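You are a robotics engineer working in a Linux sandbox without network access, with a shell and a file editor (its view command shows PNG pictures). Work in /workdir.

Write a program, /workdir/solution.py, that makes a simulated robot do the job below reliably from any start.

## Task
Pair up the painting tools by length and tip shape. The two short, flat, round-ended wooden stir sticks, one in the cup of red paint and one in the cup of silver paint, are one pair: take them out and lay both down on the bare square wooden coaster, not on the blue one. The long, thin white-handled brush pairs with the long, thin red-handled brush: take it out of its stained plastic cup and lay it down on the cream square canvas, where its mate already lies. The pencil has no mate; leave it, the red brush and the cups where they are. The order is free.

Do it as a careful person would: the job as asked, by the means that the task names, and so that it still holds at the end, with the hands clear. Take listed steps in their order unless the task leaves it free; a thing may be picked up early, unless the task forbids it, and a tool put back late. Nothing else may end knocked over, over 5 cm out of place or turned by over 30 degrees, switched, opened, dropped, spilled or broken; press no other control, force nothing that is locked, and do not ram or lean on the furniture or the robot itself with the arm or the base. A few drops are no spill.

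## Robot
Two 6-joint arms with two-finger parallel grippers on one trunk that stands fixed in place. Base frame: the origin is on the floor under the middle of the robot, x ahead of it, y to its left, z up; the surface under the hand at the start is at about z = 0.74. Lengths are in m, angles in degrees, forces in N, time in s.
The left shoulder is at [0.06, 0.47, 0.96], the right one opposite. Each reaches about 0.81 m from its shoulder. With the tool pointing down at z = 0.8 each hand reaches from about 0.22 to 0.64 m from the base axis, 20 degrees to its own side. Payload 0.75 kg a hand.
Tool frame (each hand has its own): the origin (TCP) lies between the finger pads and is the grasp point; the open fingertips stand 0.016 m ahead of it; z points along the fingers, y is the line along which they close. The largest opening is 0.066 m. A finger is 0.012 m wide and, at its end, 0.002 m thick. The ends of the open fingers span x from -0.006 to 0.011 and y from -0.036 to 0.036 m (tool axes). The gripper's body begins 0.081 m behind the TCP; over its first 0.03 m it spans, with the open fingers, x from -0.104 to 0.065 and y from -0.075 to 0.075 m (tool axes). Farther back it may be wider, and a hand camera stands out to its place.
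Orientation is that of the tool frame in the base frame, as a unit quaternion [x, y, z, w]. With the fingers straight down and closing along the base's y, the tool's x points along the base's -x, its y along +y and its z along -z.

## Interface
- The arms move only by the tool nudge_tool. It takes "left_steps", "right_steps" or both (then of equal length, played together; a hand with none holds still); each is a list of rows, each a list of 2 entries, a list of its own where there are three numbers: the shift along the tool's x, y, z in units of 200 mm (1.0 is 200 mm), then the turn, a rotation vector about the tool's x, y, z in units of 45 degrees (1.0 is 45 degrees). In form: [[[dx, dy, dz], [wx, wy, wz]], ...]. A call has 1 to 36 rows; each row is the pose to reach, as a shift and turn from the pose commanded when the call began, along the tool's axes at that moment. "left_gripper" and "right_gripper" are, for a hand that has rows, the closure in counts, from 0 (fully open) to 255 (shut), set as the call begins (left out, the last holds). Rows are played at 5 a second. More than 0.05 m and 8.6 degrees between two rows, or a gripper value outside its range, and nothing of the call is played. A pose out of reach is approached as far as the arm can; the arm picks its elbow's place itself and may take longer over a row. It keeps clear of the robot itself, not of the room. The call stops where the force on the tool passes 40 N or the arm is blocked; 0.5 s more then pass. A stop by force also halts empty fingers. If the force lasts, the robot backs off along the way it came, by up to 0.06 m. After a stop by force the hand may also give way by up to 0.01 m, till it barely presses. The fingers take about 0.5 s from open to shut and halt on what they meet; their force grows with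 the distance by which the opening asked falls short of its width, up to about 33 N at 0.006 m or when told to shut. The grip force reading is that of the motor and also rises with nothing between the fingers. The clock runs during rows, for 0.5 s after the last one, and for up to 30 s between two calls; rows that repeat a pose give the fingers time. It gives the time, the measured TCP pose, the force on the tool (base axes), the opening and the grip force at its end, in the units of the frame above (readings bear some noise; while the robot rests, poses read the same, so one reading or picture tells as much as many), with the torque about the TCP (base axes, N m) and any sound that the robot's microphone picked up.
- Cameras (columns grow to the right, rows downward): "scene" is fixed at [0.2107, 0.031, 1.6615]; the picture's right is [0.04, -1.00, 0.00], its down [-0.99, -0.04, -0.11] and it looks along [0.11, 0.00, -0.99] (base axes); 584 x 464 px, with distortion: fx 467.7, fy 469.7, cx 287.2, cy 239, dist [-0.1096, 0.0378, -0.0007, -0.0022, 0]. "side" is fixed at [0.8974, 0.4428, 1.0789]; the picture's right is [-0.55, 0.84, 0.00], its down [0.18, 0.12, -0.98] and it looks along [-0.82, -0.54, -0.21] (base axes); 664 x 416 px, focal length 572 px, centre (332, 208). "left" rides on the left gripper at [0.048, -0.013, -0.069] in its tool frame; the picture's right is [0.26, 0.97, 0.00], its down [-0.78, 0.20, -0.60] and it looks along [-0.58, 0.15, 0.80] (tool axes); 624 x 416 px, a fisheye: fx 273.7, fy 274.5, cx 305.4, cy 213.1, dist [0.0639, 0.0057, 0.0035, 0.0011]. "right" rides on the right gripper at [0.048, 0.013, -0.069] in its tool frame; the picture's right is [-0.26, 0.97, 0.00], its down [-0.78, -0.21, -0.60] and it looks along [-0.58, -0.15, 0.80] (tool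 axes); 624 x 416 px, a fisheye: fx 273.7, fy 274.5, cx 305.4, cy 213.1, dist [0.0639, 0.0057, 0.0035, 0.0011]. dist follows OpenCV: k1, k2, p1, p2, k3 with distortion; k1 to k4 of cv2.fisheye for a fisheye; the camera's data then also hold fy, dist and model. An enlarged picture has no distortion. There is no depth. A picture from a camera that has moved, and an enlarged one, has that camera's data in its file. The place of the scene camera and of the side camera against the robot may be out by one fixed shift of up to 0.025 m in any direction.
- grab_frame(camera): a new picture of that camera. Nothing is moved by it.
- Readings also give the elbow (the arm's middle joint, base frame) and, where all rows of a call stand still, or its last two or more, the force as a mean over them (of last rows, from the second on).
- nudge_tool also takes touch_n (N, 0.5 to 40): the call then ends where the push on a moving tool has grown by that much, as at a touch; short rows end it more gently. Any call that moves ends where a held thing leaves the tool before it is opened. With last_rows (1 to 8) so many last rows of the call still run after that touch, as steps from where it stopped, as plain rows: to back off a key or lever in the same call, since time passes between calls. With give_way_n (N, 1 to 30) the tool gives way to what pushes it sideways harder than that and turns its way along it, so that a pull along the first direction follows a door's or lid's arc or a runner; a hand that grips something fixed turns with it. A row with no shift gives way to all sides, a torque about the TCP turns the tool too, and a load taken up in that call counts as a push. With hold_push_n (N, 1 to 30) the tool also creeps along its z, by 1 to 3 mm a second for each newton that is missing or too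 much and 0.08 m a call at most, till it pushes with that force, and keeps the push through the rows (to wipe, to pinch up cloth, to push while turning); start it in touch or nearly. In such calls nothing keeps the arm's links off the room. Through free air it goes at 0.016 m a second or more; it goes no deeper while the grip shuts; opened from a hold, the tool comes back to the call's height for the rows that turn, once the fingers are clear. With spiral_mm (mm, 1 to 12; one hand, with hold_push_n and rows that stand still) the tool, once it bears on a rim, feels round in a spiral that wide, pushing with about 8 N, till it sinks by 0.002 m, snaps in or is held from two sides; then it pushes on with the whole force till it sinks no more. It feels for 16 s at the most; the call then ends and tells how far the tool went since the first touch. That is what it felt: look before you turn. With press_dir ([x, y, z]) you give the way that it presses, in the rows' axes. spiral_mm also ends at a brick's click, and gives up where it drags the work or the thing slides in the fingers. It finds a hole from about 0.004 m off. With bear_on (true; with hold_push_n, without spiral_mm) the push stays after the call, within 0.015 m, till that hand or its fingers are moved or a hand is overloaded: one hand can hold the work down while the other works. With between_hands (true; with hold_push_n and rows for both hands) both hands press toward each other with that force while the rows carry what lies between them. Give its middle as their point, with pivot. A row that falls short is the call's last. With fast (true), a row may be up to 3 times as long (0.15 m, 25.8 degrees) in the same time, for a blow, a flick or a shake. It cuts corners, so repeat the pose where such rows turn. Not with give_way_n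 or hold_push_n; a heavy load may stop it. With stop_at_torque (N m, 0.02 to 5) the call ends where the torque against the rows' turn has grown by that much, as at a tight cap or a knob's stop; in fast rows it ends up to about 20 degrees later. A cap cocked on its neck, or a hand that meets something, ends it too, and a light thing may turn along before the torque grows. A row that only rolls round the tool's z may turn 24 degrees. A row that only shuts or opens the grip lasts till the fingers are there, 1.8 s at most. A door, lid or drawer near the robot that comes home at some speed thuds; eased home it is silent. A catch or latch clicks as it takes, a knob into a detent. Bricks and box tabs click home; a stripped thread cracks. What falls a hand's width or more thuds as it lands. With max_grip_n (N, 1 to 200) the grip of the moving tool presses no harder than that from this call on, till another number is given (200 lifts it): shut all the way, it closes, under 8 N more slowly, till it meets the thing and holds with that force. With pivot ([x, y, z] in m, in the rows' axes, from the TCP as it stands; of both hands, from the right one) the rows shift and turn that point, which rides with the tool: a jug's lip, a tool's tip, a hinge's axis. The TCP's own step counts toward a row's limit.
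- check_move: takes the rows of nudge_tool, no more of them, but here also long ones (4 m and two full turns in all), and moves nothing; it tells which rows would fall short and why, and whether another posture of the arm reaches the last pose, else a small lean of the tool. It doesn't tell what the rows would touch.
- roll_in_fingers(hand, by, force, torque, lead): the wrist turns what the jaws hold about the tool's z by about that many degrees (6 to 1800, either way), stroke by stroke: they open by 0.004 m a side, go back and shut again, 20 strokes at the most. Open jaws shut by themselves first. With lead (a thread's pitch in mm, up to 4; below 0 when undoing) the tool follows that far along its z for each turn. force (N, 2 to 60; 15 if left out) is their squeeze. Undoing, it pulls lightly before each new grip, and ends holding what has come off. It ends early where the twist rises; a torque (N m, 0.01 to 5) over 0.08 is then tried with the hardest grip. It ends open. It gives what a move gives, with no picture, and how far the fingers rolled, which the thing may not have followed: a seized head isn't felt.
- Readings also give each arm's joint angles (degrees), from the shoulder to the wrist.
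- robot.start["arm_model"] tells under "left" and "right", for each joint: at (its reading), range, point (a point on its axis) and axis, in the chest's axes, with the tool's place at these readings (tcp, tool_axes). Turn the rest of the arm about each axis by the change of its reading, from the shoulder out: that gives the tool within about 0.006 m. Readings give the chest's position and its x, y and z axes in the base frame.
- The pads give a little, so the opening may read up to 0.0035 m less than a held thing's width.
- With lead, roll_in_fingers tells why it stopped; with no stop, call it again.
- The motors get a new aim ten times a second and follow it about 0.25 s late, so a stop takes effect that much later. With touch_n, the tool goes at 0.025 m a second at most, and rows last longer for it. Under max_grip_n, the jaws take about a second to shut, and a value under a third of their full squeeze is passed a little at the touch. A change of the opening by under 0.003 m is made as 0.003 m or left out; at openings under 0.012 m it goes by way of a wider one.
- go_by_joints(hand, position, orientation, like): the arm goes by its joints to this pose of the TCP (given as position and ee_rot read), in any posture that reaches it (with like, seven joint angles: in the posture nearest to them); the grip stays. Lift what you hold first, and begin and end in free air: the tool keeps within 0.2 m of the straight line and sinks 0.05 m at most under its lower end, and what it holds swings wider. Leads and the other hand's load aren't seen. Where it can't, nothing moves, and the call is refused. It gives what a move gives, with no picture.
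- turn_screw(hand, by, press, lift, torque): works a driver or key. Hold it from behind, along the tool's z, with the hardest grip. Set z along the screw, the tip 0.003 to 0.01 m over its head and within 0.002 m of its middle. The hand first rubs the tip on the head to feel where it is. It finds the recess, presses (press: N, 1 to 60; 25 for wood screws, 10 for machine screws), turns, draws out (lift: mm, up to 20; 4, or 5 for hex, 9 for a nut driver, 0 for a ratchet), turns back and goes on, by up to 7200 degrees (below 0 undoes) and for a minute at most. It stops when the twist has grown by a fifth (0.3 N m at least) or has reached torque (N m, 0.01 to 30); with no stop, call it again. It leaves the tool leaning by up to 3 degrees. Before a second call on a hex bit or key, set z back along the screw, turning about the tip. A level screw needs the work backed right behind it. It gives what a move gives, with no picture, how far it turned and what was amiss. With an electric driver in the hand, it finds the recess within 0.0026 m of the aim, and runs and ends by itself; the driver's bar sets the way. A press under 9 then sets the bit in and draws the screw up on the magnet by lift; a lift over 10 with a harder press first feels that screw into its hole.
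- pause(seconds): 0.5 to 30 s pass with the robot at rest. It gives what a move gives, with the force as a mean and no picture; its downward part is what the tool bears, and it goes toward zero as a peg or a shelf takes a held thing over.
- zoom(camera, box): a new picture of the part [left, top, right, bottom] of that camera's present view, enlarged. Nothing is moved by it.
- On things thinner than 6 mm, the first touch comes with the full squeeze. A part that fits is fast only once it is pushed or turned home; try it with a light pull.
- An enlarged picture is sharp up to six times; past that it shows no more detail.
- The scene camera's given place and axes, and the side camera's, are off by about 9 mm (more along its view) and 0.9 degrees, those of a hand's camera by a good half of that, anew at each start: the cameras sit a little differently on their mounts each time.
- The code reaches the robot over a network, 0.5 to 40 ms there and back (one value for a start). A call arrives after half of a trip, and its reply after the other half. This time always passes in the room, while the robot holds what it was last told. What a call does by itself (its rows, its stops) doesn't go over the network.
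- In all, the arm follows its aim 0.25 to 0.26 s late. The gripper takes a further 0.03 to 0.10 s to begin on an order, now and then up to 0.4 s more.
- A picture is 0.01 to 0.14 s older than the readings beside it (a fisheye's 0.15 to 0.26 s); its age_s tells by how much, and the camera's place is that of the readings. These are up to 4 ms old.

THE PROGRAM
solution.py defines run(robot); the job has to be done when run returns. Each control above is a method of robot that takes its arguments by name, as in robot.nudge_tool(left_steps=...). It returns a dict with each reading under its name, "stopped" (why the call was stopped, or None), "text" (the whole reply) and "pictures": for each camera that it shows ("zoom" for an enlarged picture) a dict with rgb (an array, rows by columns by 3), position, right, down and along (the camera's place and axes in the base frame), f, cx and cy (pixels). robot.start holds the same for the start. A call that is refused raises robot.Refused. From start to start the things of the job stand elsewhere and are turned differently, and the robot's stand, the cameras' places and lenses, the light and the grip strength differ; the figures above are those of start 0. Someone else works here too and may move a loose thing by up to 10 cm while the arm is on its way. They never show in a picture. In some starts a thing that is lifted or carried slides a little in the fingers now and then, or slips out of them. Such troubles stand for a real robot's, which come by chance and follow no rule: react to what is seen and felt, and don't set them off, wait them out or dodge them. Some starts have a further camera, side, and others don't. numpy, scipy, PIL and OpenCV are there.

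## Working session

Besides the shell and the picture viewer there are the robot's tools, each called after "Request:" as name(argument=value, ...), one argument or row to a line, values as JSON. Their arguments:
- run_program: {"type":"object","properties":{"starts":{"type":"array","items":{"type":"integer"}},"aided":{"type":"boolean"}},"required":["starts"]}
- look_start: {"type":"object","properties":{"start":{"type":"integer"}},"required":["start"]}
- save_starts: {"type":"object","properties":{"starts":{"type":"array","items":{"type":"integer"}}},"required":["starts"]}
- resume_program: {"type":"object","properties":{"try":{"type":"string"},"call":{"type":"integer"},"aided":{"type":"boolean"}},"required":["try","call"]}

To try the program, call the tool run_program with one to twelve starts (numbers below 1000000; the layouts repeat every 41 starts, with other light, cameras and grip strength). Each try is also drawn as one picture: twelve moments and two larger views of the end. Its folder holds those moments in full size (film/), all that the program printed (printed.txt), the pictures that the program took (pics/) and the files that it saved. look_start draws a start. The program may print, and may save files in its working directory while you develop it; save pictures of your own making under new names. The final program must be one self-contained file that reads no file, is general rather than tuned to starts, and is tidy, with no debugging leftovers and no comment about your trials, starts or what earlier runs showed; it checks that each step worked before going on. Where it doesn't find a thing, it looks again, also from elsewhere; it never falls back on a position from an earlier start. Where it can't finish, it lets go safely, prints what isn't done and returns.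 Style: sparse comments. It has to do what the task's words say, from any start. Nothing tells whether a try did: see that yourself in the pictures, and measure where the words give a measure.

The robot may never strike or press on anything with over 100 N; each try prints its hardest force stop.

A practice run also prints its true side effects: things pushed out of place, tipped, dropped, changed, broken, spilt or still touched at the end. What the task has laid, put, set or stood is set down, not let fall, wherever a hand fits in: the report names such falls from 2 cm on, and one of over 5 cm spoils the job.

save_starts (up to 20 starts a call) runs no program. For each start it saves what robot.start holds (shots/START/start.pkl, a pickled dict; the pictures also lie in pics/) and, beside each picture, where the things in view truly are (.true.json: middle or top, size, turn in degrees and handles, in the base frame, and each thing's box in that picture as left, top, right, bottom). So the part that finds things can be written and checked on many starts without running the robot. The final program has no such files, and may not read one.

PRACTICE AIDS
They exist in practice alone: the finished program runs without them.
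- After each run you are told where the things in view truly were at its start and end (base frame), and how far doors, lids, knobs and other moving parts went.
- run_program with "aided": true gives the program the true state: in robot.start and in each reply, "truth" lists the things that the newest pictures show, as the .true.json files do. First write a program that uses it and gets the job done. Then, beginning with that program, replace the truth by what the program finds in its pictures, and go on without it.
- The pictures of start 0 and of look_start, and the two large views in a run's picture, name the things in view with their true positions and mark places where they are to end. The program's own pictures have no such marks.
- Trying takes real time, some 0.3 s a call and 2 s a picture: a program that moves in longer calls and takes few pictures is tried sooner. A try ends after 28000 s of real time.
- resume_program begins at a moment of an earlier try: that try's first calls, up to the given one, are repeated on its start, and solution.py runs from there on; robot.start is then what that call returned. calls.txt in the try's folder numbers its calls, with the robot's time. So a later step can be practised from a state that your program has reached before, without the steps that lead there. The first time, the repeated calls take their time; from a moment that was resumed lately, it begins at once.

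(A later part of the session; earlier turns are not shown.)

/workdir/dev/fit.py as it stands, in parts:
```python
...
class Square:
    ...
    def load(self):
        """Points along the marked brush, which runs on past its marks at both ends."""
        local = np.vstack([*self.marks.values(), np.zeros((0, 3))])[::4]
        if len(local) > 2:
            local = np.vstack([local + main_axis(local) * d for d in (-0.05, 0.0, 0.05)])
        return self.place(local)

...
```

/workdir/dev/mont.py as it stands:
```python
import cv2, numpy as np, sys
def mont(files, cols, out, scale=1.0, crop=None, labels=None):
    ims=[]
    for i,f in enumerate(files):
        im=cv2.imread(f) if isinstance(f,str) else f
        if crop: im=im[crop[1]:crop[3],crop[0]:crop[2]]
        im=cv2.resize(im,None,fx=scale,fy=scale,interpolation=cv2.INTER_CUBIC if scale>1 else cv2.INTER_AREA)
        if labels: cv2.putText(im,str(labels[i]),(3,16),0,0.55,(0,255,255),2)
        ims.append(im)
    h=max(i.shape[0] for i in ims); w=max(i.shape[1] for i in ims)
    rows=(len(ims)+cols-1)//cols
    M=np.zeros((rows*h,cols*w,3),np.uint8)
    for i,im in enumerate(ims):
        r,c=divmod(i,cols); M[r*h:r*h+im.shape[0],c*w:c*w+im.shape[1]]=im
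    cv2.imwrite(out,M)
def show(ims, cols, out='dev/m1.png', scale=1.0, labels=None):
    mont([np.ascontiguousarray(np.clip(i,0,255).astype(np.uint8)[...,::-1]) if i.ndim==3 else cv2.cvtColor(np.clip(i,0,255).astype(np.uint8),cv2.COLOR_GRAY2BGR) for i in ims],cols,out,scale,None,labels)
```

```bash
cd /workdir && cat dev/dbg.py dev/flips.py dev/drops.py dev/sm.py dev/v.py dev/t_lib.py dev/t_edge.py dev/sub.py
```

```text
import pickle, time, os
np.set_printoptions(precision=3, suppress=True, linewidth=200)
_LOG, _KEPT, _TRUTH, _ROBOT = [], [], {}, []
_NAMES = {'white brush': 'art brush', 'silver stir stick': 'silver stir stick', 'red stir stick': 'red stir stick', 'wooden coaster': 'square coaster', 'canvas': 'stretched canvas'}


def LOG(*a):
    _LOG.append(' '.join(str(np.round(x, 4)) if isinstance(x, (float, np.floating)) else str(x) for x in a))


def KEEP(tag, hand):
    _KEPT[-1].update(tag=tag, hand=hand and hand.name, p=hand and hand.p, axes=hand and hand.axes, gap=hand and hand.gap, mount=hand and hand.camera.mount)


def SURVEY(job):
    L = job.layout
    for k, v in list(L.squares.items()) + list(L.rods.items()):
        c = v.centre if isinstance(v, Square) else v.middle
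        t = _TRUTH.get(_NAMES[k.name])
        LOG('SEEN', k.name, c, round(bearing(v.axes[:, 0])), getattr(v, 'standing', ''), isinstance(v, Rod) and L.done(k), *(('err', (c - t['centre']) * 1e3, t['yaw'], t['tilt']) if t else ()))


def TRUTH(tag, hand, hold):
    if _TRUTH and _NAMES[hold.tool.name] in _TRUTH:
        _ROBOT[0].grab_frame(camera='scene'); _KEPT.pop()
        t = _TRUTH[_NAMES[hold.tool.name]]; rod = hold.rod_in(hand.p, hand.axes)
        LOG('TRUTH', tag, t['centre'], t['yaw'], t['tilt'], t.get('foot_top_z'), 'exp', rod.middle, round(bearing(rod.axes[:, 0]) - 90), round(np.degrees(np.arccos(-rod.axes[2, 0]))), 'across', round(wrap(t['yaw'] - bearing(hand.axes[:, 1]), 180)))


class _Spy:
    def __init__(s, robot):
        s._r = robot; s.start = robot.start; s.Refused = robot.Refused; s.n = 0; s.read = robot.start
        if robot.start.get('time_s', 0) > 1 or 'arm_model' not in robot.start:
            s.start = dict(pickle.load(open('/workdir/shots/0/start.pkl', 'rb')), **robot.pause(seconds=0.5))
            s.start['pictures'] = {c: robot.grab_frame(camera=c)['pictures'][c] for c in ('scene', 'left', 'right')}
            init = Job.__init__
            def again(self, r):
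                init(self, r); self.handled = set(TOOLS)
            Job.__init__ = again
    def __getattr__(s, name):
        def call(**kw):
            r = getattr(s._r, name)(**kw); s.n += 1
            for t in r.get('truth') or []: _TRUTH[t['name']] = t
            if 'left_position' in r: s.read = r
            if r.get('stopped') or 'sound' in r.get('text', '') or 'short' in r.get('text', ''): _LOG.append('TEXT ' + ' | '.join(l for l in r['text'].split('\n') if not l.startswith(('left_', 'right_', 'chest', 'time_s')))[:600])
            for c, p in (r.get('pictures') or {}).items():
                _KEPT.append(dict(pic=p, cam=kw.get('camera'), zoom=name == 'zoom', n=s.n, tag='', truth=dict(_TRUTH), read={k: v for k, v in s.read.items() if k not in ('pictures', 'truth', 'text', 'arm_model')}))
                _LOG.append(f'  pic {len(_KEPT) - 1} call {s.n} {name} {kw}')
            return r
        return call


_run = run


def run(robot):
    try:
        _ROBOT.append(_Spy(robot))
        _run(_ROBOT[0])
    finally:
        open('log.txt', 'w').write('\n'.join(_LOG) + '\n')
        pickle.dump(_KEPT, open('log.pkl', 'wb'))


_centre, _flipped = Job.centre, set()


def _off_centre(self, hand, hold, rod):
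    rod = _centre(self, hand, hold, rod)
    if hold.tool.flat and hold.tool not in _flipped:
        _flipped.add(hold.tool)
        p = hand.p + hand.axes[:, 1] * (0.007 if int(hand.p[0] * 1e4) % 2 else -0.007)
        for _ in range(3):
            if hand.beside(p).any():
                hand.go((hand.aim[0] + hand.beside(p), hand.aim[1]))
    return rod


Job.centre = _off_centre


_go, _carry, _dropped = Hand.go, Job.carry, set()


def _carry_drop(self, plan):
    tool = plan.hold.tool
    if tool in _dropped:
        return _carry(self, plan)
    _dropped.add(tool)
    rng = np.random.default_rng(int(abs(plan.hand.p[0]) * 1e4) + 1)

    def go(hand, *waypoints, step=0.03, **options):
        if len(waypoints) < 4:
            return _go(hand, *waypoints, step=step, **options)
        k = int(rng.uniform(0.1, 1.0) * len(waypoints))
        hand.play(hand.route(waypoints[:max(k, 1)], step))
        LOG('DROP', tool.name, k, len(waypoints), hand.p)
        hand.hold = None
        hand.play(hand.route(waypoints[k:k + 3], step), gap=0.02)
        raise Interrupted('test drop')
    Hand.go = go
    try:
        _carry(self, plan)
    finally:
        Hand.go = _go


Job.carry = _carry_drop
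import sys,glob,re,os
nums=lambda l:[float(x) for x in re.findall(r'-?\d+\.?\d*(?:e-?\d+)?',l)]
for d in sorted(glob.glob('/workdir/runs/'+sys.argv[1]+'*'),key=lambda d:(d.split('_start')[0],int(d.split('start')[-1]))):
    if not os.path.exists(d+'/log.txt'): print(d,'no log'); continue
    t=open(d+'/log.txt').read(); L=t.split('\n'); ev=[]
    for l in L:
        w=l.split()
        if l.startswith('PLAN') and not l.startswith('PLAN lay'):
            k=[i for i,x in enumerate(w) if x in('left','right')]
            ev.append('\n   '+w[1]+(' %s %s/%.0f/%s c%s'%(w[k[0]][0],w[k[0]+1],float(w[k[0]+2])*1e3,w[k[0]+3],w[-1][:4]) if k else ' NOPLAN(%s)'%w[-1]))
        if l.startswith('gripped'): n=nums(l); ev.append('g%.1f/%.0f/%.0f'%(n[0]*1e3,n[1]*1e3,n[3]*1e3))
        if l.startswith('refound'): ev.append('rf-' if 'None' in l else 'rf%.0f'%(nums(l)[0]**2+nums(l)[1]**2)**.5)
        if l.startswith('down'): ev.append('dn%.0f'%nums(l)[2])
        if l.startswith('DROP'): ev.append('DROP')
        if l.startswith('CRASH'): ev.append('CRASH')
        if l.startswith('TEXT') and ('stopped' in l or 'sound' in l): ev.append('['+l.split('|')[-1][:70]+']')
    out=' '.join(ev)
    print(d.split('/')[-1],'surv',t.count('SEEN wooden'),'frames',t.count("grab_frame {'camera': 'scene'}"),out if len(sys.argv)>2 else out.replace('\n  ',' |'))
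import sys,pickle; sys.path.insert(0,'dev')
from mont import show
L=pickle.load(open(sys.argv[1]+'/log.pkl','rb'))
cols=int(sys.argv[2]); sc=float(sys.argv[3]); idx=[int(a) for a in sys.argv[4:]]
show([L[i]['pic']['rgb'] for i in idx],cols,scale=sc,labels=[f"{i} {L[i].get('tag','')}" for i in idx])
import sys,pickle,time,glob; sys.path.insert(0,'dev')
import numpy as np
np.set_printoptions(precision=3,suppress=True,linewidth=200)
VERB=[True]
def LOG(*a):
    if VERB[0]: print(*[np.round(x,3) if isinstance(x,(float,np.floating)) else x for x in a])
def KEEP(*a): pass
for f in ('geom','fit','find'): exec(compile(open(f'dev/{f}.py').read(),f'dev/{f}.py','exec'))
from mont import show
def draw(edges,pts,im=None,col=(0,255,0)):
    im=edges.view.rgb.copy() if im is None else im
    for u,v in edges.view.project(pts):
        if abs(u)<5e3 and abs(v)<5e3: cv2.circle(im,(int(round(u)),int(round(v))),1,col,-1)
    return im
class Fake:
    doubt=1.0
    def __init__(s,pics): s.pics=pics
    def close_up(s,points,border):
        best=None
        for p in s.pics:
            v=View(p); px=v.project(points.mean(0)); d=np.linalg.norm(px-[v.w/2,v.h/2])/v.f[0]
            if best is None or d<best[0]: best=(d,v)
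        s.last=Edges(best[1]); return s.last
exec(open('dev/t_lib.py').read())
import json
from PIL import Image
def pic(d,n):
    p=json.load(open(f'{d}/pics/{n}.json')); p['rgb']=np.array(Image.open(f'{d}/pics/{n}.png').convert('RGB')); return p
d='runs/036_start82'; tool=TOOLS[2]; ims=[]
_l=locate_rod
def locate_rod(edges,rod,*a):
    r,s=_l(edges,rod,*a); im=draw(edges,r.outline(edges.view.origin)[0]); c=edges.view.project(r.rim).astype(int)
    im=np.pad(im,((300,300),(300,300),(0,0)))[c[1]+300-130:c[1]+300+130,c[0]+300-(230 if edges.view.origin[2]<1.4 else 130):][:,:300]; ims.append(im); return r,s
for n,doubt,px in [('082_zoom',1,(298,272)),('104_zoom',1,(298,270)),('114_zoom',1,(298,270)),('172_zoom',4,(468,325)),('173_zoom',4,(362,537))]:
    p=pic(d,n); cam=Fake([p]); cam.doubt=doubt; v=View(p)
    ray=v.axes@np.r_[(np.array(px)-v.c)/v.f,1]; place=v.origin+ray*(0.795-v.origin[2])/ray[2]
    print(n,place)
    for q,rod in seek_standing(cam,[(1,place,{t:1 for t in TOOLS})],tool):
        print('   q',round(q,2),round(rod.roll,2),round(bearing(rod.axes[:,0])))
show(ims,6,scale=1)
def sub(f,a,b):
    f='/workdir/dev/'+f+'.py'; s=open(f).read(); assert s.count(a)==1,(f,a,s.count(a)); open(f,'w').write(s.replace(a,b))
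def between(f,a,b,new):
    f='/workdir/dev/'+f+'.py'; s=open(f).read(); assert s.count(a)==1,(f,a,s.count(a)); i=s.index(a); j=s.index(b,i); open(f,'w').write(s[:i]+new+s[j:])
```

```bash
cd /workdir && cat runs/043_start14/printed.txt; grep -n "PLAN\|gripped\|centre\|candidate\|SEEN\|TEXT" runs/043_start14/log.txt | cut -c1-220 | head -120
```

```text
red stir stick: the fingers missed it
15:  candidate white brush True [0.571 0.137 0.814] -160 60 0.9535
18:  candidate silver stir stick True [ 0.4   -0.147  0.791] 98 54 0.9425
21:  candidate red stir stick True [0.364 0.019 0.791] 37 54 0.8934
22:SEEN wooden coaster [ 0.588 -0.071  0.746] 42  False
23:SEEN canvas [0.378 0.227 0.776] 0  False
24:SEEN white brush [0.571 0.137 0.814] -160 True False
25:SEEN silver stir stick [ 0.4   -0.147  0.791] 98 True False
26:SEEN red stir stick [0.364 0.019 0.791] 37 True False
27:PLAN white brush 12 left 70 0.05 0.0/0.0/0.028 [0.384 0.188 0.776] 7.9589 0.0 0.6532
41:  centre [ 0.965  1.165 -1.018]
43:gripped 0.0057 0.0508 70.2188 0.0031
46:PLAN lay white brush [0.367 0.205 0.776] 7.9589 0.0 0.4412
80:  candidate white brush False [0.338 0.141 0.78 ] 12 0 0.8448
83:  candidate silver stir stick True [ 0.369 -0.16   0.791] 98 54 0.9333
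86:  candidate red stir stick True [0.333 0.006 0.791] 37 54 0.8906
87:SEEN wooden coaster [ 0.557 -0.084  0.746] 42  False
88:SEEN canvas [0.347 0.215 0.776] 0  False
89:SEEN white brush [0.338 0.141 0.78 ] 12 False True
90:SEEN silver stir stick [ 0.369 -0.16   0.791] 98 True False
91:SEEN red stir stick [0.333 0.006 0.791] 37 True False
92:PLAN silver stir stick 24 right 58 0.02 0.0/0.0/0.028 [ 0.557 -0.097  0.746] 356.9585 0.0 1.8452
106:  centre [4.766 2.262 2.428]
107:  centre [4.766 2.262 2.428]
109:  centre [ 4.439  1.189 -0.028]
113:  centre [ 4.194  0.727 -0.334]
114:  centre [ 0.  7. -0.]
115:  centre [ 0.  7. -0.]
117:  centre [ 1.279 -0.4   -6.449]
118:  centre [ 1.279 -0.4   -6.449]
120:  centre [ 0.865 -2.255 -6.646]
121:  centre [ 0.865 -2.255 -6.646]
124:gripped 0.0088 0.0259 59.9874 0.0064
127:PLAN lay silver stir stick [ 0.573 -0.061  0.746] 366.9585 0.0 4.7088
165:  candidate white brush False [0.356 0.174 0.78 ] 12 0 0.862
169:  candidate silver stir stick False [ 0.576 -0.069  0.747] 5 0 0.8352
172:  candidate red stir stick True [0.351 0.039 0.791] 37 54 0.8966
173:SEEN wooden coaster [ 0.573 -0.056  0.746] 42  False
174:SEEN canvas [0.366 0.247 0.776] 0  False
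175:SEEN white brush [0.356 0.174 0.78 ] 12 False True
176:SEEN silver stir stick [ 0.576 -0.069  0.747] 5 False True
177:SEEN red stir stick [0.351 0.039 0.791] 37 True False
178:PLAN red stir stick 30 right 34 0.02 0.0/0.0/0.028 [ 0.574 -0.043  0.746] 355.3084 8.0 4.284
190:  centre [-6.44  -2.785 -0.501]
191:  centre [-6.44  -2.785 -0.501]
193:  centre [-4.462  0.598 -1.563]
197:  centre [-3.593  2.685 -1.68 ]
198:  centre [-3.593  2.685 -1.68 ]
200:  centre [-3.606  1.979 -1.575]
201:  centre [-3.606  1.979 -1.575]
203:  centre [-2.974 -0.311 -1.842]
207:  centre [-2.14  -1.316 -2.492]
208:  centre [-2.14  -1.316 -2.492]
210:  centre [-2.003 -1.462 -2.493]
211:  centre [-2.003 -1.462 -2.493]
213:  centre [-2.134 -0.89  -2.603]
217:  centre [-2.707 -2.1   -2.167]
218:  centre [-2.707 -2.1   -2.167]
220:  centre [-1.981 -0.308 -3.236]
221:  centre [ 0. -7.  0.]
222:  centre [ 0. -7.  0.]
224:  centre [-2.466  0.381 -6.731]
225:  centre [-2.466  0.381 -6.731]
227:  centre [-3.48   0.885 -6.943]
228:  centre [-3.48   0.885 -6.943]
249:  candidate white brush False [0.356 0.176 0.78 ] 12 0 0.847
253:  candidate silver stir stick False [ 0.575 -0.067  0.747] 5 0 0.825
257:  candidate red stir stick False [ 0.575 -0.067  0.747] 5 0 0.0
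260:  candidate red stir stick False [ 0.547 -0.01   0.741] 42 0 0.0
263:  candidate red stir stick False [ 0.604 -0.013  0.745] 125 4 0.0
266:  candidate red stir stick True [0.359 0.034 0.791] 46 54 0.0
268:  candidate red stir stick True [0.358 0.035 0.791] 39 54 0.6081
273:  candidate red stir stick False [ 0.575 -0.067  0.747] 5 0 0.0
277:  candidate red stir stick False [ 0.547 -0.01   0.741] 42 0 0.0
281:  candidate red stir stick False [ 0.549 -0.018  0.747] -138 0 0.0
288:  candidate red stir stick False [ 0.608 -0.025  0.747] -48 0 0.0
292:  candidate red stir stick False [ 0.608 -0.025  0.747] 132 0 0.0
302:  candidate red stir stick False [ 0.575 -0.067  0.747] 5 0 0.0
305:  candidate red stir stick False [ 0.547 -0.01   0.741] 42 0 0.0
308:  candidate red stir stick False [ 0.604 -0.013  0.745] 125 4 0.0
311:  candidate red stir stick True [0.359 0.034 0.791] 48 54 0.0
313:  candidate red stir stick True [0.357 0.036 0.791] 40 54 0.5927
318:  candidate red stir stick False [ 0.575 -0.067  0.747] 5 0 0.0
322:  candidate red stir stick False [ 0.547 -0.01   0.741] 42 0 0.0
326:  candidate red stir stick False [ 0.549 -0.018  0.747] -138 0 0.0
333:  candidate red stir stick False [ 0.608 -0.025  0.747] -48 0 0.0
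337:  candidate red stir stick False [ 0.608 -0.025  0.747] 132 0 0.0
348:  candidate red stir stick False [ 0.575 -0.068  0.747] 7 0 0.0
351:  candidate red stir stick False [ 0.532 -0.02   0.741] -137 0 0.0
354:  candidate red stir stick False [ 0.531 -0.08   0.747] 133 0 0.0
357:  candidate red stir stick True [0.397 0.178 0.791] 94 54 0.3
359:  candidate red stir stick True [0.405 0.178 0.791] 91 54 0.255
364:  candidate red stir stick False [ 0.627 -0.229  0.741] -85 0 0.0
368:  candidate red stir stick False [ 0.527 -0.221  0.741] 86 0 0.0
372:  candidate red stir stick False [ 0.525 -0.237  0.741] -95 0 0.0
376:  candidate red stir stick False [ 0.576 -0.068  0.747] 7 0 0.0
380:  candidate red stir stick False [ 0.583 -0.308  0.741] -179 0 0.0
384:  candidate red stir stick False [ 0.749 -0.476  0.741] 179 0 0.0
388:  candidate red stir stick False [ 0.533 -0.023  0.741] -137 0 0.0
392:  candidate red stir stick False [ 0.539 -0.017  0.741] 43 0 0.0
404:  candidate red stir stick False [ 0.532 -0.018  0.741] -139 0 0.0
407:  candidate red stir stick False [ 0.547 -0.005  0.741] 41 0 0.0
410:  candidate red stir stick False [ 0.573 -0.066  0.747] 2 0 0.0
415:  candidate red stir stick False [0.453 0.26  0.777] -7 0 0.4816
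419:  candidate red stir stick False [ 0.519 -0.227  0.741] 81 0 0.0
423:  candidate red stir stick False [ 0.538 -0.02   0.745] 42 -4 0.0
427:  candidate red stir stick False [ 0.537 -0.021  0.745] -138 4 0.0
431:  candidate red stir stick False [0.623 0.393 0.741] 54 0 0.0
435:  candidate red stir stick False [0.74  0.578 0.741] 60 0 0.0
439:  candidate red stir stick False [0.721 0.543 0.741] -125 0 0.0
443:  candidate red stir stick False [0.729 0.56  0.741] -121 0 0.0
470:  candidate red stir stick False [ 0.229 -0.267  0.741] 91 0 0.0
474:  candidate red stir stick False [ 0.658 -0.225  0.741] 95 0 0.0
478:  candidate red stir stick False [0.227 0.11  0.741] -89 0 0.0
482:  candidate red stir stick False [0.232 0.13  0.741] -89 0 0.0
486:  candidate red stir stick False [0.23  0.182 0.741] -88 0 0.0
490:  candidate red stir stick False [ 0.227 -0.206  0.741] 91 0 0.0
494:  candidate red stir stick False [ 0.236 -0.337  0.741] -89 0 0.0
518:  candidate red stir stick False [0.392 0.255 0.777] -2 0 0.0
522:  candidate red stir stick False [0.405 0.249 0.777] -2 0 0.0
526:  candidate red stir stick False [0.392 0.249 0.777] -2 0 0.0
```

```bash
cd /workdir && sed -n 222,272p runs/043_start14/log.txt | cut -c1-240; echo ...; awk '/candidate/ && $NF>0.3 || /SEEN|PLAN|gripped/ {print NR": "$0}' runs/043_start14/log.txt | sed -n 28,100p | cut -c1-200
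```

```text
  centre [ 0. -7.  0.]
  move right 2 [0.341 0.02  0.809] [-1.295 -0.327 -3.961] 0.5046 0.0416 [8.6, 18.4, 0.0] None 132.2
  centre [-2.466  0.381 -6.731]
  centre [-2.466  0.381 -6.731]
  move right 2 [0.341 0.018 0.809] [-1.532 -1.454 -8.87 ] 0.745 0.0416 [4.4, 7.4, -3.8] None 133.1
  centre [-3.48   0.885 -6.943]
  centre [-3.48   0.885 -6.943]
  move right 2 [0.339 0.017 0.809] [ -2.475  -3.406 -13.527] 1.237 0.0416 [2.6, 6.1, -5.1] None 134.0
  move right 7 [0.339 0.017 0.813] [-2.575 -2.906 -9.627] 1.3805 0.0 [-3.1, -3.4, -0.7] None 137.2
  pic 32 call 96 grab_frame {'camera': 'right'}
  move right 3 [0.34  0.017 0.814] [-2.375 -2.706 -9.127] 1.3805 0.0169 [-2.3, -3.4, -3.6] None 138.6
  move right 4 [0.339 0.015 0.833] [ -2.475  -5.106 -19.827] 2.3417 0.0169 [-3.0, -2.7, -8.3] None 139.9
  move right 2 [0.34  0.015 0.844] [ -2.075  -4.806 -19.727] 2.3417 0.0169 [-1.9, -4.3, -7.7] None 140.9
  move right 21 [ 0.267 -0.578  1.045] [-3.   2.4 -5.2] 1.1516 0.0657 [-8.4, 4.9, -8.7] None 145.7
  pic 33 call 101 grab_frame {'camera': 'scene'}
  cups [(0.87, [0.38, -0.108], [0.0, 1.0, 0.0]), (0.81, [0.7, 0.538], [0.0, 0.6, 0.0]), (0.77, [0.368, 0.048], [0.0, 0.0, 1.0]), (0.65, [0.53, 0.15], [0.8, 0.0, 0.0]), (0.35, [0.585, 0.36], [0.0, 0.4, 0.0]), (0.35, [0.745, -0.073], [0.0, 0.
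  guess wooden coaster 1.1832 [ 0.57  -0.055  0.746]
  pic 34 call 102 zoom {'camera': 'scene', 'box': [253, 322, 351, 419]}
  square wooden coaster [ 0.57  -0.055  0.746] [ 2.2    0.659 -6.698] [-0.073  0.041  0.271] [0.999 0.999 0.918 0.926] 0.9388
  guess wooden coaster 0.72 [ 0.632 -0.22   0.746]
  guess canvas 1.2573 [0.365 0.248 0.776]
  pic 35 call 103 zoom {'camera': 'scene', 'box': [300, 155, 446, 302]}
  square canvas [0.365 0.248 0.776] [ -2.067   6.058 -16.969] [ 0.325  0.289 -0.206] [0.932 0.971 0.927 0.98 ] 0.8909
  guess canvas 0.9432 [0.343 0.045 0.776]
  lying? white brush [(1.18, [0.354, 0.174], 15), (1.08, [0.378, 0.141], 180), (0.85, [0.398, 0.183], 185)]
  rod white brush [ 1.317  1.368 -0.507] [-0.092  0.343 -2.735  0.   ] 0.8589  like 0.9725
    ends [0.82 0.97]
  candidate white brush False [0.356 0.176 0.78 ] 12 0 0.847
  lying? silver stir stick [(1.03, [0.581, -0.066], 5), (0.69, [0.543, -0.014], 50), (0.63, [0.609, -0.021], 315)]
  rod silver stir stick [-5.543 -0.674 -0.25 ] [0.245 0.108 0.392 2.987] 0.9038  like 0.8333
    ends [0.92 0.8 ]
  candidate silver stir stick False [ 0.575 -0.067  0.747] 5 0 0.825
  lying? red stir stick [(0.63, [0.581, -0.066], 5), (0.51, [0.545, -0.012], 45), (0.38, [0.605, -0.017], 125)]
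  rod red stir stick [-5.543 -0.674 -0.25 ] [0.245 0.108 0.392 2.987] 0.9038  like 0.0
    ends [0.92 0.8 ]
  candidate red stir stick False [ 0.575 -0.067  0.747] 5 0 0.0
  rod red stir stick [1.57  1.995 0.064] [-0.141  0.053 -2.52  -0.722] 0.4263  like 0.0
    ends [0.68 0.  ]
  candidate red stir stick False [ 0.547 -0.01   0.741] 42 0 0.0
  rod red stir stick [-0.92   4.079 -0.142] [ 0.115 -0.045  0.081 -1.216] 0.2929  like 0.0
    ends [0.93 0.  ]
  candidate red stir stick False [ 0.604 -0.013  0.745] 125 4 0.0
  pic 36 call 104 zoom {'camera': 'scene', 'box': [251, 217, 348, 314]}
  rod red stir stick [  0.898   1.091 -24.271] [-2.065 -0.265 48.945  0.257] 0.4303 0.9278 like 0.0
  candidate red stir stick True [0.359 0.034 0.791] 46 54 0.0
  rod red stir stick [  0.674   1.226 -26.649] [-0.672  0.064 40.273 -0.08 ] 0.7472 0.9348 like 0.9167
  candidate red stir stick True [0.358 0.035 0.791] 39 54 0.6081
  lying? red stir stick [(0.6, [0.578, -0.065], 5), (0.49, [0.548, -0.01], 45), (0.47, [0.532, -0.025], 220), (0.36, [0.342, 0.19], 15), (0.33, [0.612, -0.03], 315), (0.31, [0.6, -0.015], 125), (0.25, [0.54, -0.07], 185), (0.22, [0.562, -0.
  pic 37 call 105 zoom {'camera': 'scene', 'box': [252, 327, 349, 424]}
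  rod red stir stick [-1.875 -2.053 -8.429] [1.173 1.329 0.331 1.674] 0.9034  like 0.0
    ends [0.91 0.72]
...
175: SEEN white brush [0.356 0.174 0.78 ] 12 False True
176: SEEN silver stir stick [ 0.576 -0.069  0.747] 5 False True
177: SEEN red stir stick [0.351 0.039 0.791] 37 True False
178: PLAN red stir stick 30 right 34 0.02 0.0/0.0/0.028 [ 0.574 -0.043  0.746] 355.3084 8.0 4.284
249:   candidate white brush False [0.356 0.176 0.78 ] 12 0 0.847
253:   candidate silver stir stick False [ 0.575 -0.067  0.747] 5 0 0.825
268:   candidate red stir stick True [0.358 0.035 0.791] 39 54 0.6081
313:   candidate red stir stick True [0.357 0.036 0.791] 40 54 0.5927
415:   candidate red stir stick False [0.453 0.26  0.777] -7 0 0.4816
569:   candidate red stir stick True [0.357 0.033 0.791] 47 54 0.5979
579:   candidate red stir stick False [0.36  0.254 0.777] 3 0 0.6957
609: SEEN wooden coaster [ 0.572 -0.054  0.746] 42  False
610: SEEN canvas [0.365 0.249 0.776] 0  False
611: SEEN white brush [0.356 0.176 0.78 ] 12 False True
612: SEEN silver stir stick [ 0.575 -0.067  0.747] 5 False True
613: SEEN red stir stick [0.36  0.254 0.777] 3 False False
614: PLAN red stir stick 50 left 56 0.0137 0/0.0/0.028 [ 0.577 -0.034  0.746] 345.3923 -5.0 11.3624
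637: gripped 0.0059 0.0086 54.5452 -0.0057
640: PLAN lay red stir stick [ 0.579 -0.028  0.746] 345.3923 -10.0 11.2439
679:   candidate white brush False [0.349 0.165 0.78 ] 12 0 0.8482
683:   candidate silver stir stick False [ 0.6   -0.028  0.747] -10 6 0.5822
686:   candidate silver stir stick False [ 0.566 -0.071  0.747] 6 0 0.8324
690:   candidate red stir stick False [ 0.604 -0.033  0.747] -16 6 0.5721
701:   candidate red stir stick True [0.346 0.034 0.791] 40 54 0.5857
706:   candidate red stir stick False [ 0.594 -0.031  0.747] -21 0 0.5651
749:   candidate red stir stick True [0.347 0.033 0.791] 39 54 0.5435
754:   candidate red stir stick False [ 0.594 -0.031  0.747] -20 0 0.561
838:   candidate red stir stick False [ 0.603 -0.036  0.747] -20 0 0.452
1015:   candidate red stir stick True [0.355 0.032 0.791] 48 54 0.4578
1017:   candidate red stir stick True [0.356 0.032 0.791] 45 54 0.52
1081:   candidate red stir stick True [0.364 0.034 0.791] 41 54 0.8155
1083: SEEN wooden coaster [ 0.563 -0.059  0.746] 43  False
1084: SEEN canvas [0.358 0.239 0.776] 0  False
1085: SEEN white brush [0.349 0.165 0.78 ] 12 False True
1086: SEEN silver stir stick [ 0.566 -0.071  0.747] 6 False True
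1087: SEEN red stir stick [0.364 0.034 0.791] 41 True False
1088: PLAN red stir stick 30 right 34 0.02 0.0/0.0/0.028 [ 0.564 -0.046  0.746] 356.4395 8.0 3.7955
1109: gripped 0.001 0.0173 35.1905 0.0046
1112: PLAN lay red stir stick [ 0.564 -0.046  0.746] 356.4395 16.0 3.2323
1151:   candidate white brush False [0.362 0.159 0.78 ] 12 0 0.8444
1155:   candidate silver stir stick False [ 0.589 -0.09   0.747] 4 0 0.8402
1159:   candidate red stir stick False [ 0.628 -0.054  0.747] -18 6 0.6008
1162:   candidate red stir stick False [ 0.603 -0.058  0.747] -5 0 0.5052
1165:   candidate red stir stick False [ 0.571 -0.068  0.747] -12 0 0.9704
1166: SEEN wooden coaster [ 0.586 -0.08   0.746] 42  False
1167: SEEN canvas [0.371 0.233 0.776] 0  False
1168: SEEN white brush [0.362 0.159 0.78 ] 12 False True
1169: SEEN silver stir stick [ 0.589 -0.09   0.747] 4 False True
1170: SEEN red stir stick [ 0.571 -0.068  0.747] -12 False True
```

```bash
cd /workdir && sed -n 560,582p runs/043_start14/log.txt | cut -c1-200; grep -n "pic " runs/043_start14/log.txt | sed -n 28,38p;  python3 dev/v.py runs/043_start14 3 0.8 30 31 32 33 36 35
```

```text
    ends [0.75 0.  ]
  candidate red stir stick False [ 0.532 -0.021  0.741] -137 0 0.0
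  rod red stir stick [2.551 5.008 0.876] [ 0.994  1.197 -3.578  0.086] 0.2833  like 0.0
    ends [0.44 0.  ]
  candidate red stir stick False [ 0.531 -0.079  0.747] 136 0 0.0
  pic 103 call 180 zoom {'camera': 'right', 'box': [346, 2, 491, 147]}
  rod red stir stick [-0.007  3.788 -5.199] [-10.24   10.877  77.095 -15.737] 0.8 0.65 like 0.1279
  candidate red stir stick True [0.36  0.03  0.791] 75 54 0.2861
  rod red stir stick [ 3.719  1.84  -4.499] [-4.703  5.799 49.759 21.853] 0.9157 0.707 like 0.5901
  candidate red stir stick True [0.357 0.033 0.791] 47 54 0.5979
  pic 104 call 181 zoom {'camera': 'right', 'box': [409, 0, 548, 139]}
  rod red stir stick [12.798 -9.23  -6.571] [  2.313  -2.123 122.543   3.669] 0.7148 0.2853 like 0.0
  candidate red stir stick True [0.362 0.073 0.791] 122 54 0.0
  rod red stir stick [ -2.22   -5.869 -14.533] [ -0.81    2.097 132.035 -48.841] 0.5273 0.319 like 0.2785
  candidate red stir stick True [0.351 0.074 0.791] 134 54 0.229
  lying? red stir stick [(0.66, [0.358, 0.28], 0), (0.63, [0.575, -0.065], 5), (0.62, [0.41, 0.285], 355), (0.56, [0.542, -0.012], 45), (0.52, [0.358, -0.23], 90), (0.51, [0.528, -0.025], 220), (0.5, 
  pic 105 call 182 zoom {'camera': 'right', 'box': [492, 30, 614, 152]}
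  rod red stir stick [2.624 1.395 0.803] [ 1.272 -2.383  0.523  1.715] 0.8149  like 0.729
    ends [0.96 0.81]
  candidate red stir stick False [0.36  0.254 0.777] 3 0 0.6957
  pic 106 call 183 zoom {'camera': 'right', 'box': [241, 169, 351, 279]}
  rod red stir stick [ 2.332 -1.176 -3.993] [0.871 0.621 1.409 1.185] 0.8949  like 0.0
    ends [0.98 0.99]
184:  pic 27 call 76 zoom {'camera': 'right', 'box': [249, 104, 386, 241]}
188:  pic 28 call 79 zoom {'camera': 'right', 'box': [248, 162, 395, 308]}
195:  pic 29 call 82 zoom {'camera': 'right', 'box': [249, 167, 392, 309]}
205:  pic 30 call 86 zoom {'camera': 'right', 'box': [246, 167, 390, 311]}
215:  pic 31 call 90 zoom {'camera': 'right', 'box': [246, 166, 392, 311]}
231:  pic 32 call 96 grab_frame {'camera': 'right'}
236:  pic 33 call 101 grab_frame {'camera': 'scene'}
239:  pic 34 call 102 zoom {'camera': 'scene', 'box': [253, 322, 351, 419]}
243:  pic 35 call 103 zoom {'camera': 'scene', 'box': [300, 155, 446, 302]}
264:  pic 36 call 104 zoom {'camera': 'scene', 'box': [251, 217, 348, 314]}
270:  pic 37 call 105 zoom {'camera': 'scene', 'box': [252, 327, 349, 424]}
```

View /workdir/dev/m1.png

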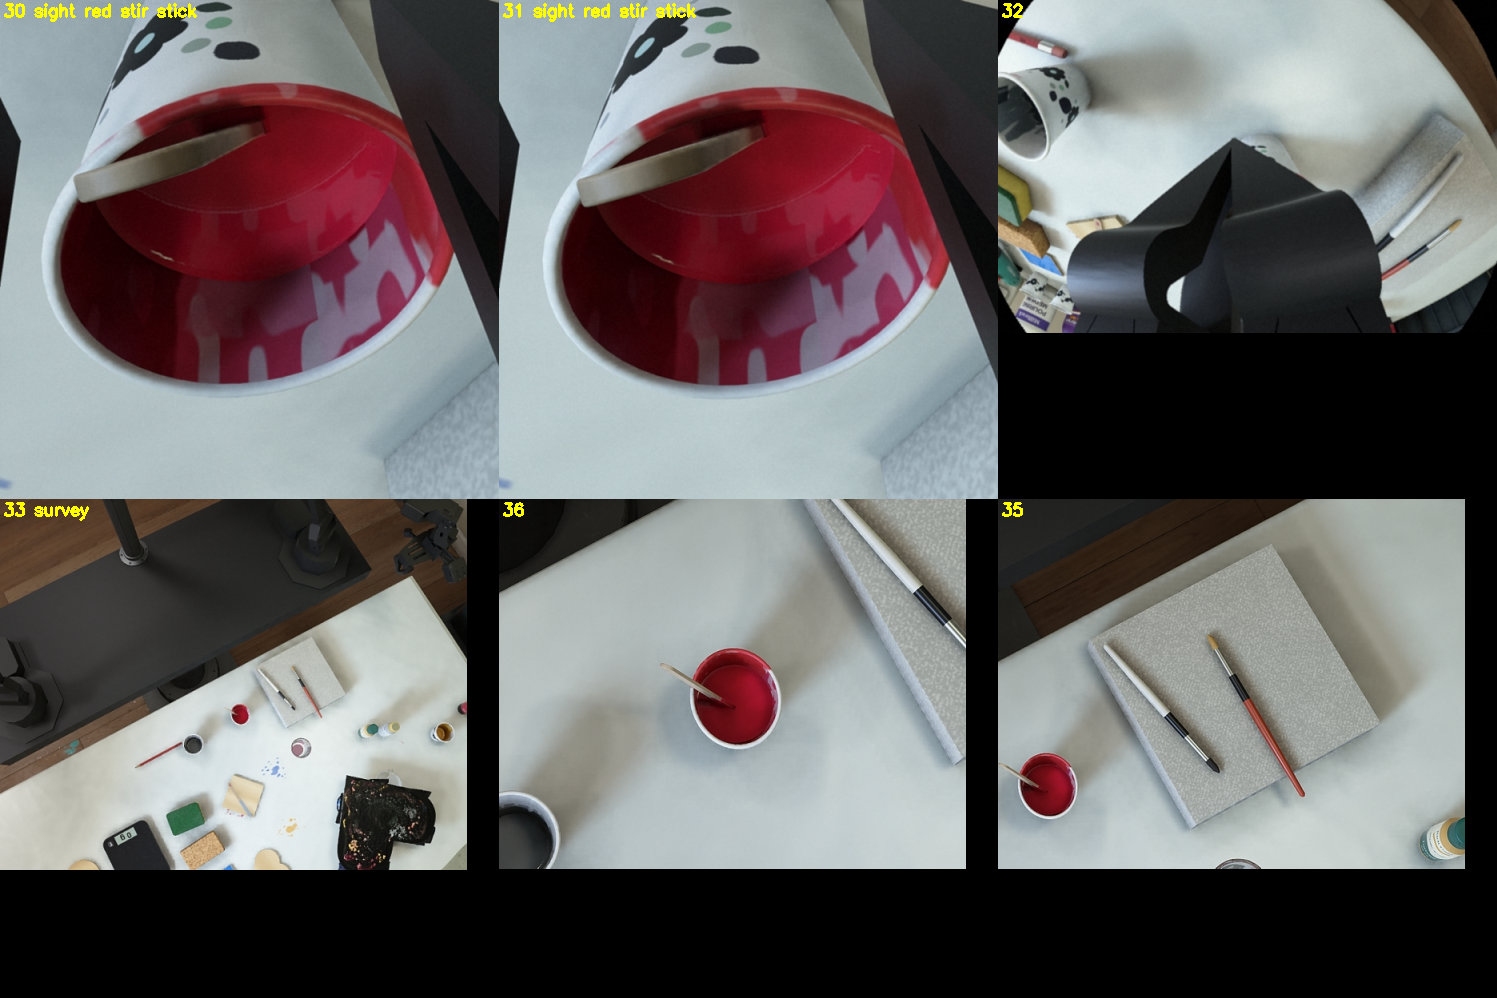

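```bash
cd /workdir && sed -n 576,579p runs/043_start14/log.txt | cut -c1-200; python3 - <<'E'
import pickle
L=pickle.load(open('runs/043_start14/log.pkl','rb'))
print([(i,k['cam']) for i,k in enumerate(L) if not k['zoom'] and i<110])
E
cat runs/043_start27/printed.txt; awk '/candidate/ && $NF>0.3 || /SEEN (red|silver)|PLAN|gripped|grab_frame/ {print NR": "$0}' runs/043_start27/log.txt | cut -c1-170 | head -90
```

```text
  pic 105 call 182 zoom {'camera': 'right', 'box': [492, 30, 614, 152]}
  rod red stir stick [2.624 1.395 0.803] [ 1.272 -2.383  0.523  1.715] 0.8149  like 0.729
    ends [0.96 0.81]
  candidate red stir stick False [0.36  0.254 0.777] 3 0 0.6957
[(0, 'scene'), (6, 'left'), (10, 'left'), (11, 'scene'), (16, 'right'), (21, 'right'), (22, 'scene'), (32, 'right'), (33, 'scene'), (43, 'scene'), (52, 'right'), (63, 'left'), (73, 'right'), (87, 'left'), (101, 'right')]
silver stir stick: the fingers missed it
silver stir stick: it is not where it was seen
3:   pic 0 call 3 grab_frame {'camera': 'scene'}
15:   candidate white brush True [0.489 0.102 0.814] -161 60 0.9484
18:   candidate silver stir stick True [ 0.315 -0.181  0.791] 98 54 0.9436
21:   candidate red stir stick True [ 0.28  -0.014  0.791] 38 54 0.8713
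25: SEEN silver stir stick [ 0.315 -0.181  0.791] 98 True False
26: SEEN red stir stick [ 0.28  -0.014  0.791] 38 True False
27: PLAN white brush 22 left 62 0.05 0.0/0.0/0.028 [0.292 0.241 0.776] 187.1156 0.0 0.8698
29:   pic 6 call 10 grab_frame {'camera': 'left'}
50: gripped 0.0058 0.0529 62.4775 0.0003
53: PLAN lay white brush [0.316 0.155 0.776] 7.1156 0.0 0.8494
57:   pic 11 call 25 grab_frame {'camera': 'left'}
71:   pic 12 call 35 grab_frame {'camera': 'scene'}
84:   candidate white brush False [0.303 0.156 0.78 ] 1 0 0.8405
87:   candidate silver stir stick True [ 0.324 -0.175  0.791] 98 54 0.9409
90:   candidate red stir stick True [ 0.289 -0.009  0.791] 38 54 0.8576
94: SEEN silver stir stick [ 0.324 -0.175  0.791] 98 True False
95: SEEN red stir stick [ 0.289 -0.009  0.791] 38 True False
96: PLAN silver stir stick 24 right 54 0.02 0.0/0.0/0.028 [ 0.585 -0.028  0.746] 381.2194 0.0 1.8833
98:   pic 17 call 41 grab_frame {'camera': 'right'}
134:   pic 23 call 57 grab_frame {'camera': 'right'}
139:   pic 24 call 62 grab_frame {'camera': 'scene'}
152:   candidate white brush False [0.306 0.148 0.78 ] 1 0 0.8386
167:   candidate silver stir stick True [ 0.335 -0.18   0.791] 106 54 0.7535
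170:   candidate red stir stick True [ 0.292 -0.017  0.791] 38 54 0.884
174: SEEN silver stir stick [ 0.335 -0.18   0.791] 106 True False
175: SEEN red stir stick [ 0.292 -0.017  0.791] 38 True False
176: PLAN silver stir stick 24 right 54 0.02 0.0/0.0/0.028 [ 0.588 -0.036  0.746] 381.1988 0.0 1.559
200:   pic 33 call 79 grab_frame {'camera': 'right'}
201: gripped 0.0007 0.022 52.211 0.0036
204: PLAN lay silver stir stick [ 0.579 -0.006  0.746] 371.1988 0.0 1.9231
208:   pic 34 call 84 grab_frame {'camera': 'right'}
229:   pic 35 call 94 grab_frame {'camera': 'scene'}
242:   candidate white brush False [0.318 0.148 0.78 ] 1 0 0.839
246:   candidate silver stir stick False [ 0.582 -0.014  0.747] 6 0 0.5497
295:   candidate red stir stick True [ 0.304 -0.017  0.791] 38 54 0.8597
296:   pic 49 call 108 grab_frame {'camera': 'scene'}
305:   candidate silver stir stick False [ 0.581 -0.014  0.747] 7 0 0.5566
321:   candidate silver stir stick False [ 0.59  -0.013  0.747] 7 0 0.4994
348:   pic 60 call 120 grab_frame {'camera': 'right'}
357:   candidate silver stir stick False [ 0.58  -0.014  0.747] 6 0 0.5153
366:   candidate silver stir stick True [ 0.469 -0.219  0.791] -67 54 0.5776
368:   candidate silver stir stick True [ 0.473 -0.218  0.791] -89 54 0.5522
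404:   pic 71 call 133 grab_frame {'camera': 'left'}
413:   candidate silver stir stick False [ 0.597 -0.018  0.747] 7 0 0.3254
424:   candidate silver stir stick False [ 0.593 -0.003  0.747] 10 0 0.3545
436:   candidate silver stir stick False [0.556 0.408 0.741] -116 0 0.3718
455:   pic 81 call 145 grab_frame {'camera': 'right'}
481:   candidate silver stir stick True [ 0.477 -0.238  0.791] -166 54 0.3356
486:   candidate silver stir stick False [0.173 0.041 0.741] -90 0 0.4303
517:   pic 97 call 163 grab_frame {'camera': 'left'}
535:   candidate silver stir stick False [ 0.815 -0.15   0.741] -32 0 0.4111
539:   candidate silver stir stick False [ 0.778 -0.128  0.741] -32 0 0.4043
558:   pic 107 call 175 grab_frame {'camera': 'right'}
567:   candidate silver stir stick False [ 0.581 -0.013  0.747] 7 0 0.4841
570:   candidate silver stir stick False [0.579 0.004 0.747] -180 0 0.3463
581:   candidate silver stir stick True [ 0.449 -0.209  0.791] 53 54 0.4607
583:   candidate silver stir stick True [ 0.447 -0.206  0.791] 57 54 0.4344
592:   candidate silver stir stick False [ 0.547 -0.296  0.741] 104 0 0.3975
596:   candidate silver stir stick False [0.321 0.209 0.777] -2 0 0.5484
600:   candidate silver stir stick False [0.351 0.208 0.777] -3 0 0.6145
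616:   candidate silver stir stick False [0.322 0.342 0.741] 175 0 0.7367
621: SEEN red stir stick [ 0.304 -0.017  0.791] 38 True False
622: SEEN silver stir stick [0.322 0.342 0.741] 175 False False
623: PLAN silver stir stick 50
635:   pic 121 call 195 grab_frame {'camera': 'scene'}
648:   candidate white brush False [0.319 0.148 0.78 ] 1 0 0.8363
652:   candidate silver stir stick False [ 0.589 -0.013  0.747] 7 0 0.5471
702:   candidate red stir stick True [ 0.305 -0.017  0.791] 38 54 0.8756
703:   pic 135 call 209 grab_frame {'camera': 'scene'}
712:   candidate silver stir stick False [ 0.589 -0.013  0.747] 7 0 0.5589
728:   candidate silver stir stick False [ 0.58  -0.015  0.747] 7 0 0.5558
756:   pic 146 call 221 grab_frame {'camera': 'right'}
765:   candidate silver stir stick False [ 0.58  -0.014  0.747] 5 0 0.4643
774:   candidate silver stir stick True [ 0.469 -0.22   0.791] -66 54 0.5767
776:   candidate silver stir stick True [ 0.472 -0.219  0.791] -85 54 0.5083
812:   pic 157 call 234 grab_frame {'camera': 'left'}
836:   candidate silver stir stick False [0.554 0.405 0.741] -118 0 0.3818
853:   pic 168 call 247 grab_frame {'camera': 'right'}
915:   pic 184 call 265 grab_frame {'camera': 'left'}
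934:   candidate silver stir stick False [ 0.785 -0.128  0.741] -32 0 0.4318
938:   candidate silver stir stick False [ 0.81  -0.143  0.741] -32 0 0.4537
961:   pic 195 call 278 grab_frame {'camera': 'right'}
973:   candidate silver stir stick False [0.574 0.004 0.747] -179 0 0.3587
984:   candidate silver stir stick True [ 0.449 -0.208  0.791] 56 54 0.5576
986:   candidate silver stir stick True [ 0.446 -0.209  0.791] 55 54 0.438
995:   candidate silver stir stick False [0.316 0.21  0.777] -1 0 0.5715
1007:   candidate silver stir stick False [ 0.473 -0.554  0.741] 159 0 0.3397
1021:   pic 207 call 292 grab_frame {'camera': 'left'}
1055:   candidate silver stir stick False [0.567 0.447 0.741] -119 0 0.4264
1075:   candidate silver stir stick False [0.595 0.517 0.741] 95 0 0.3043
```

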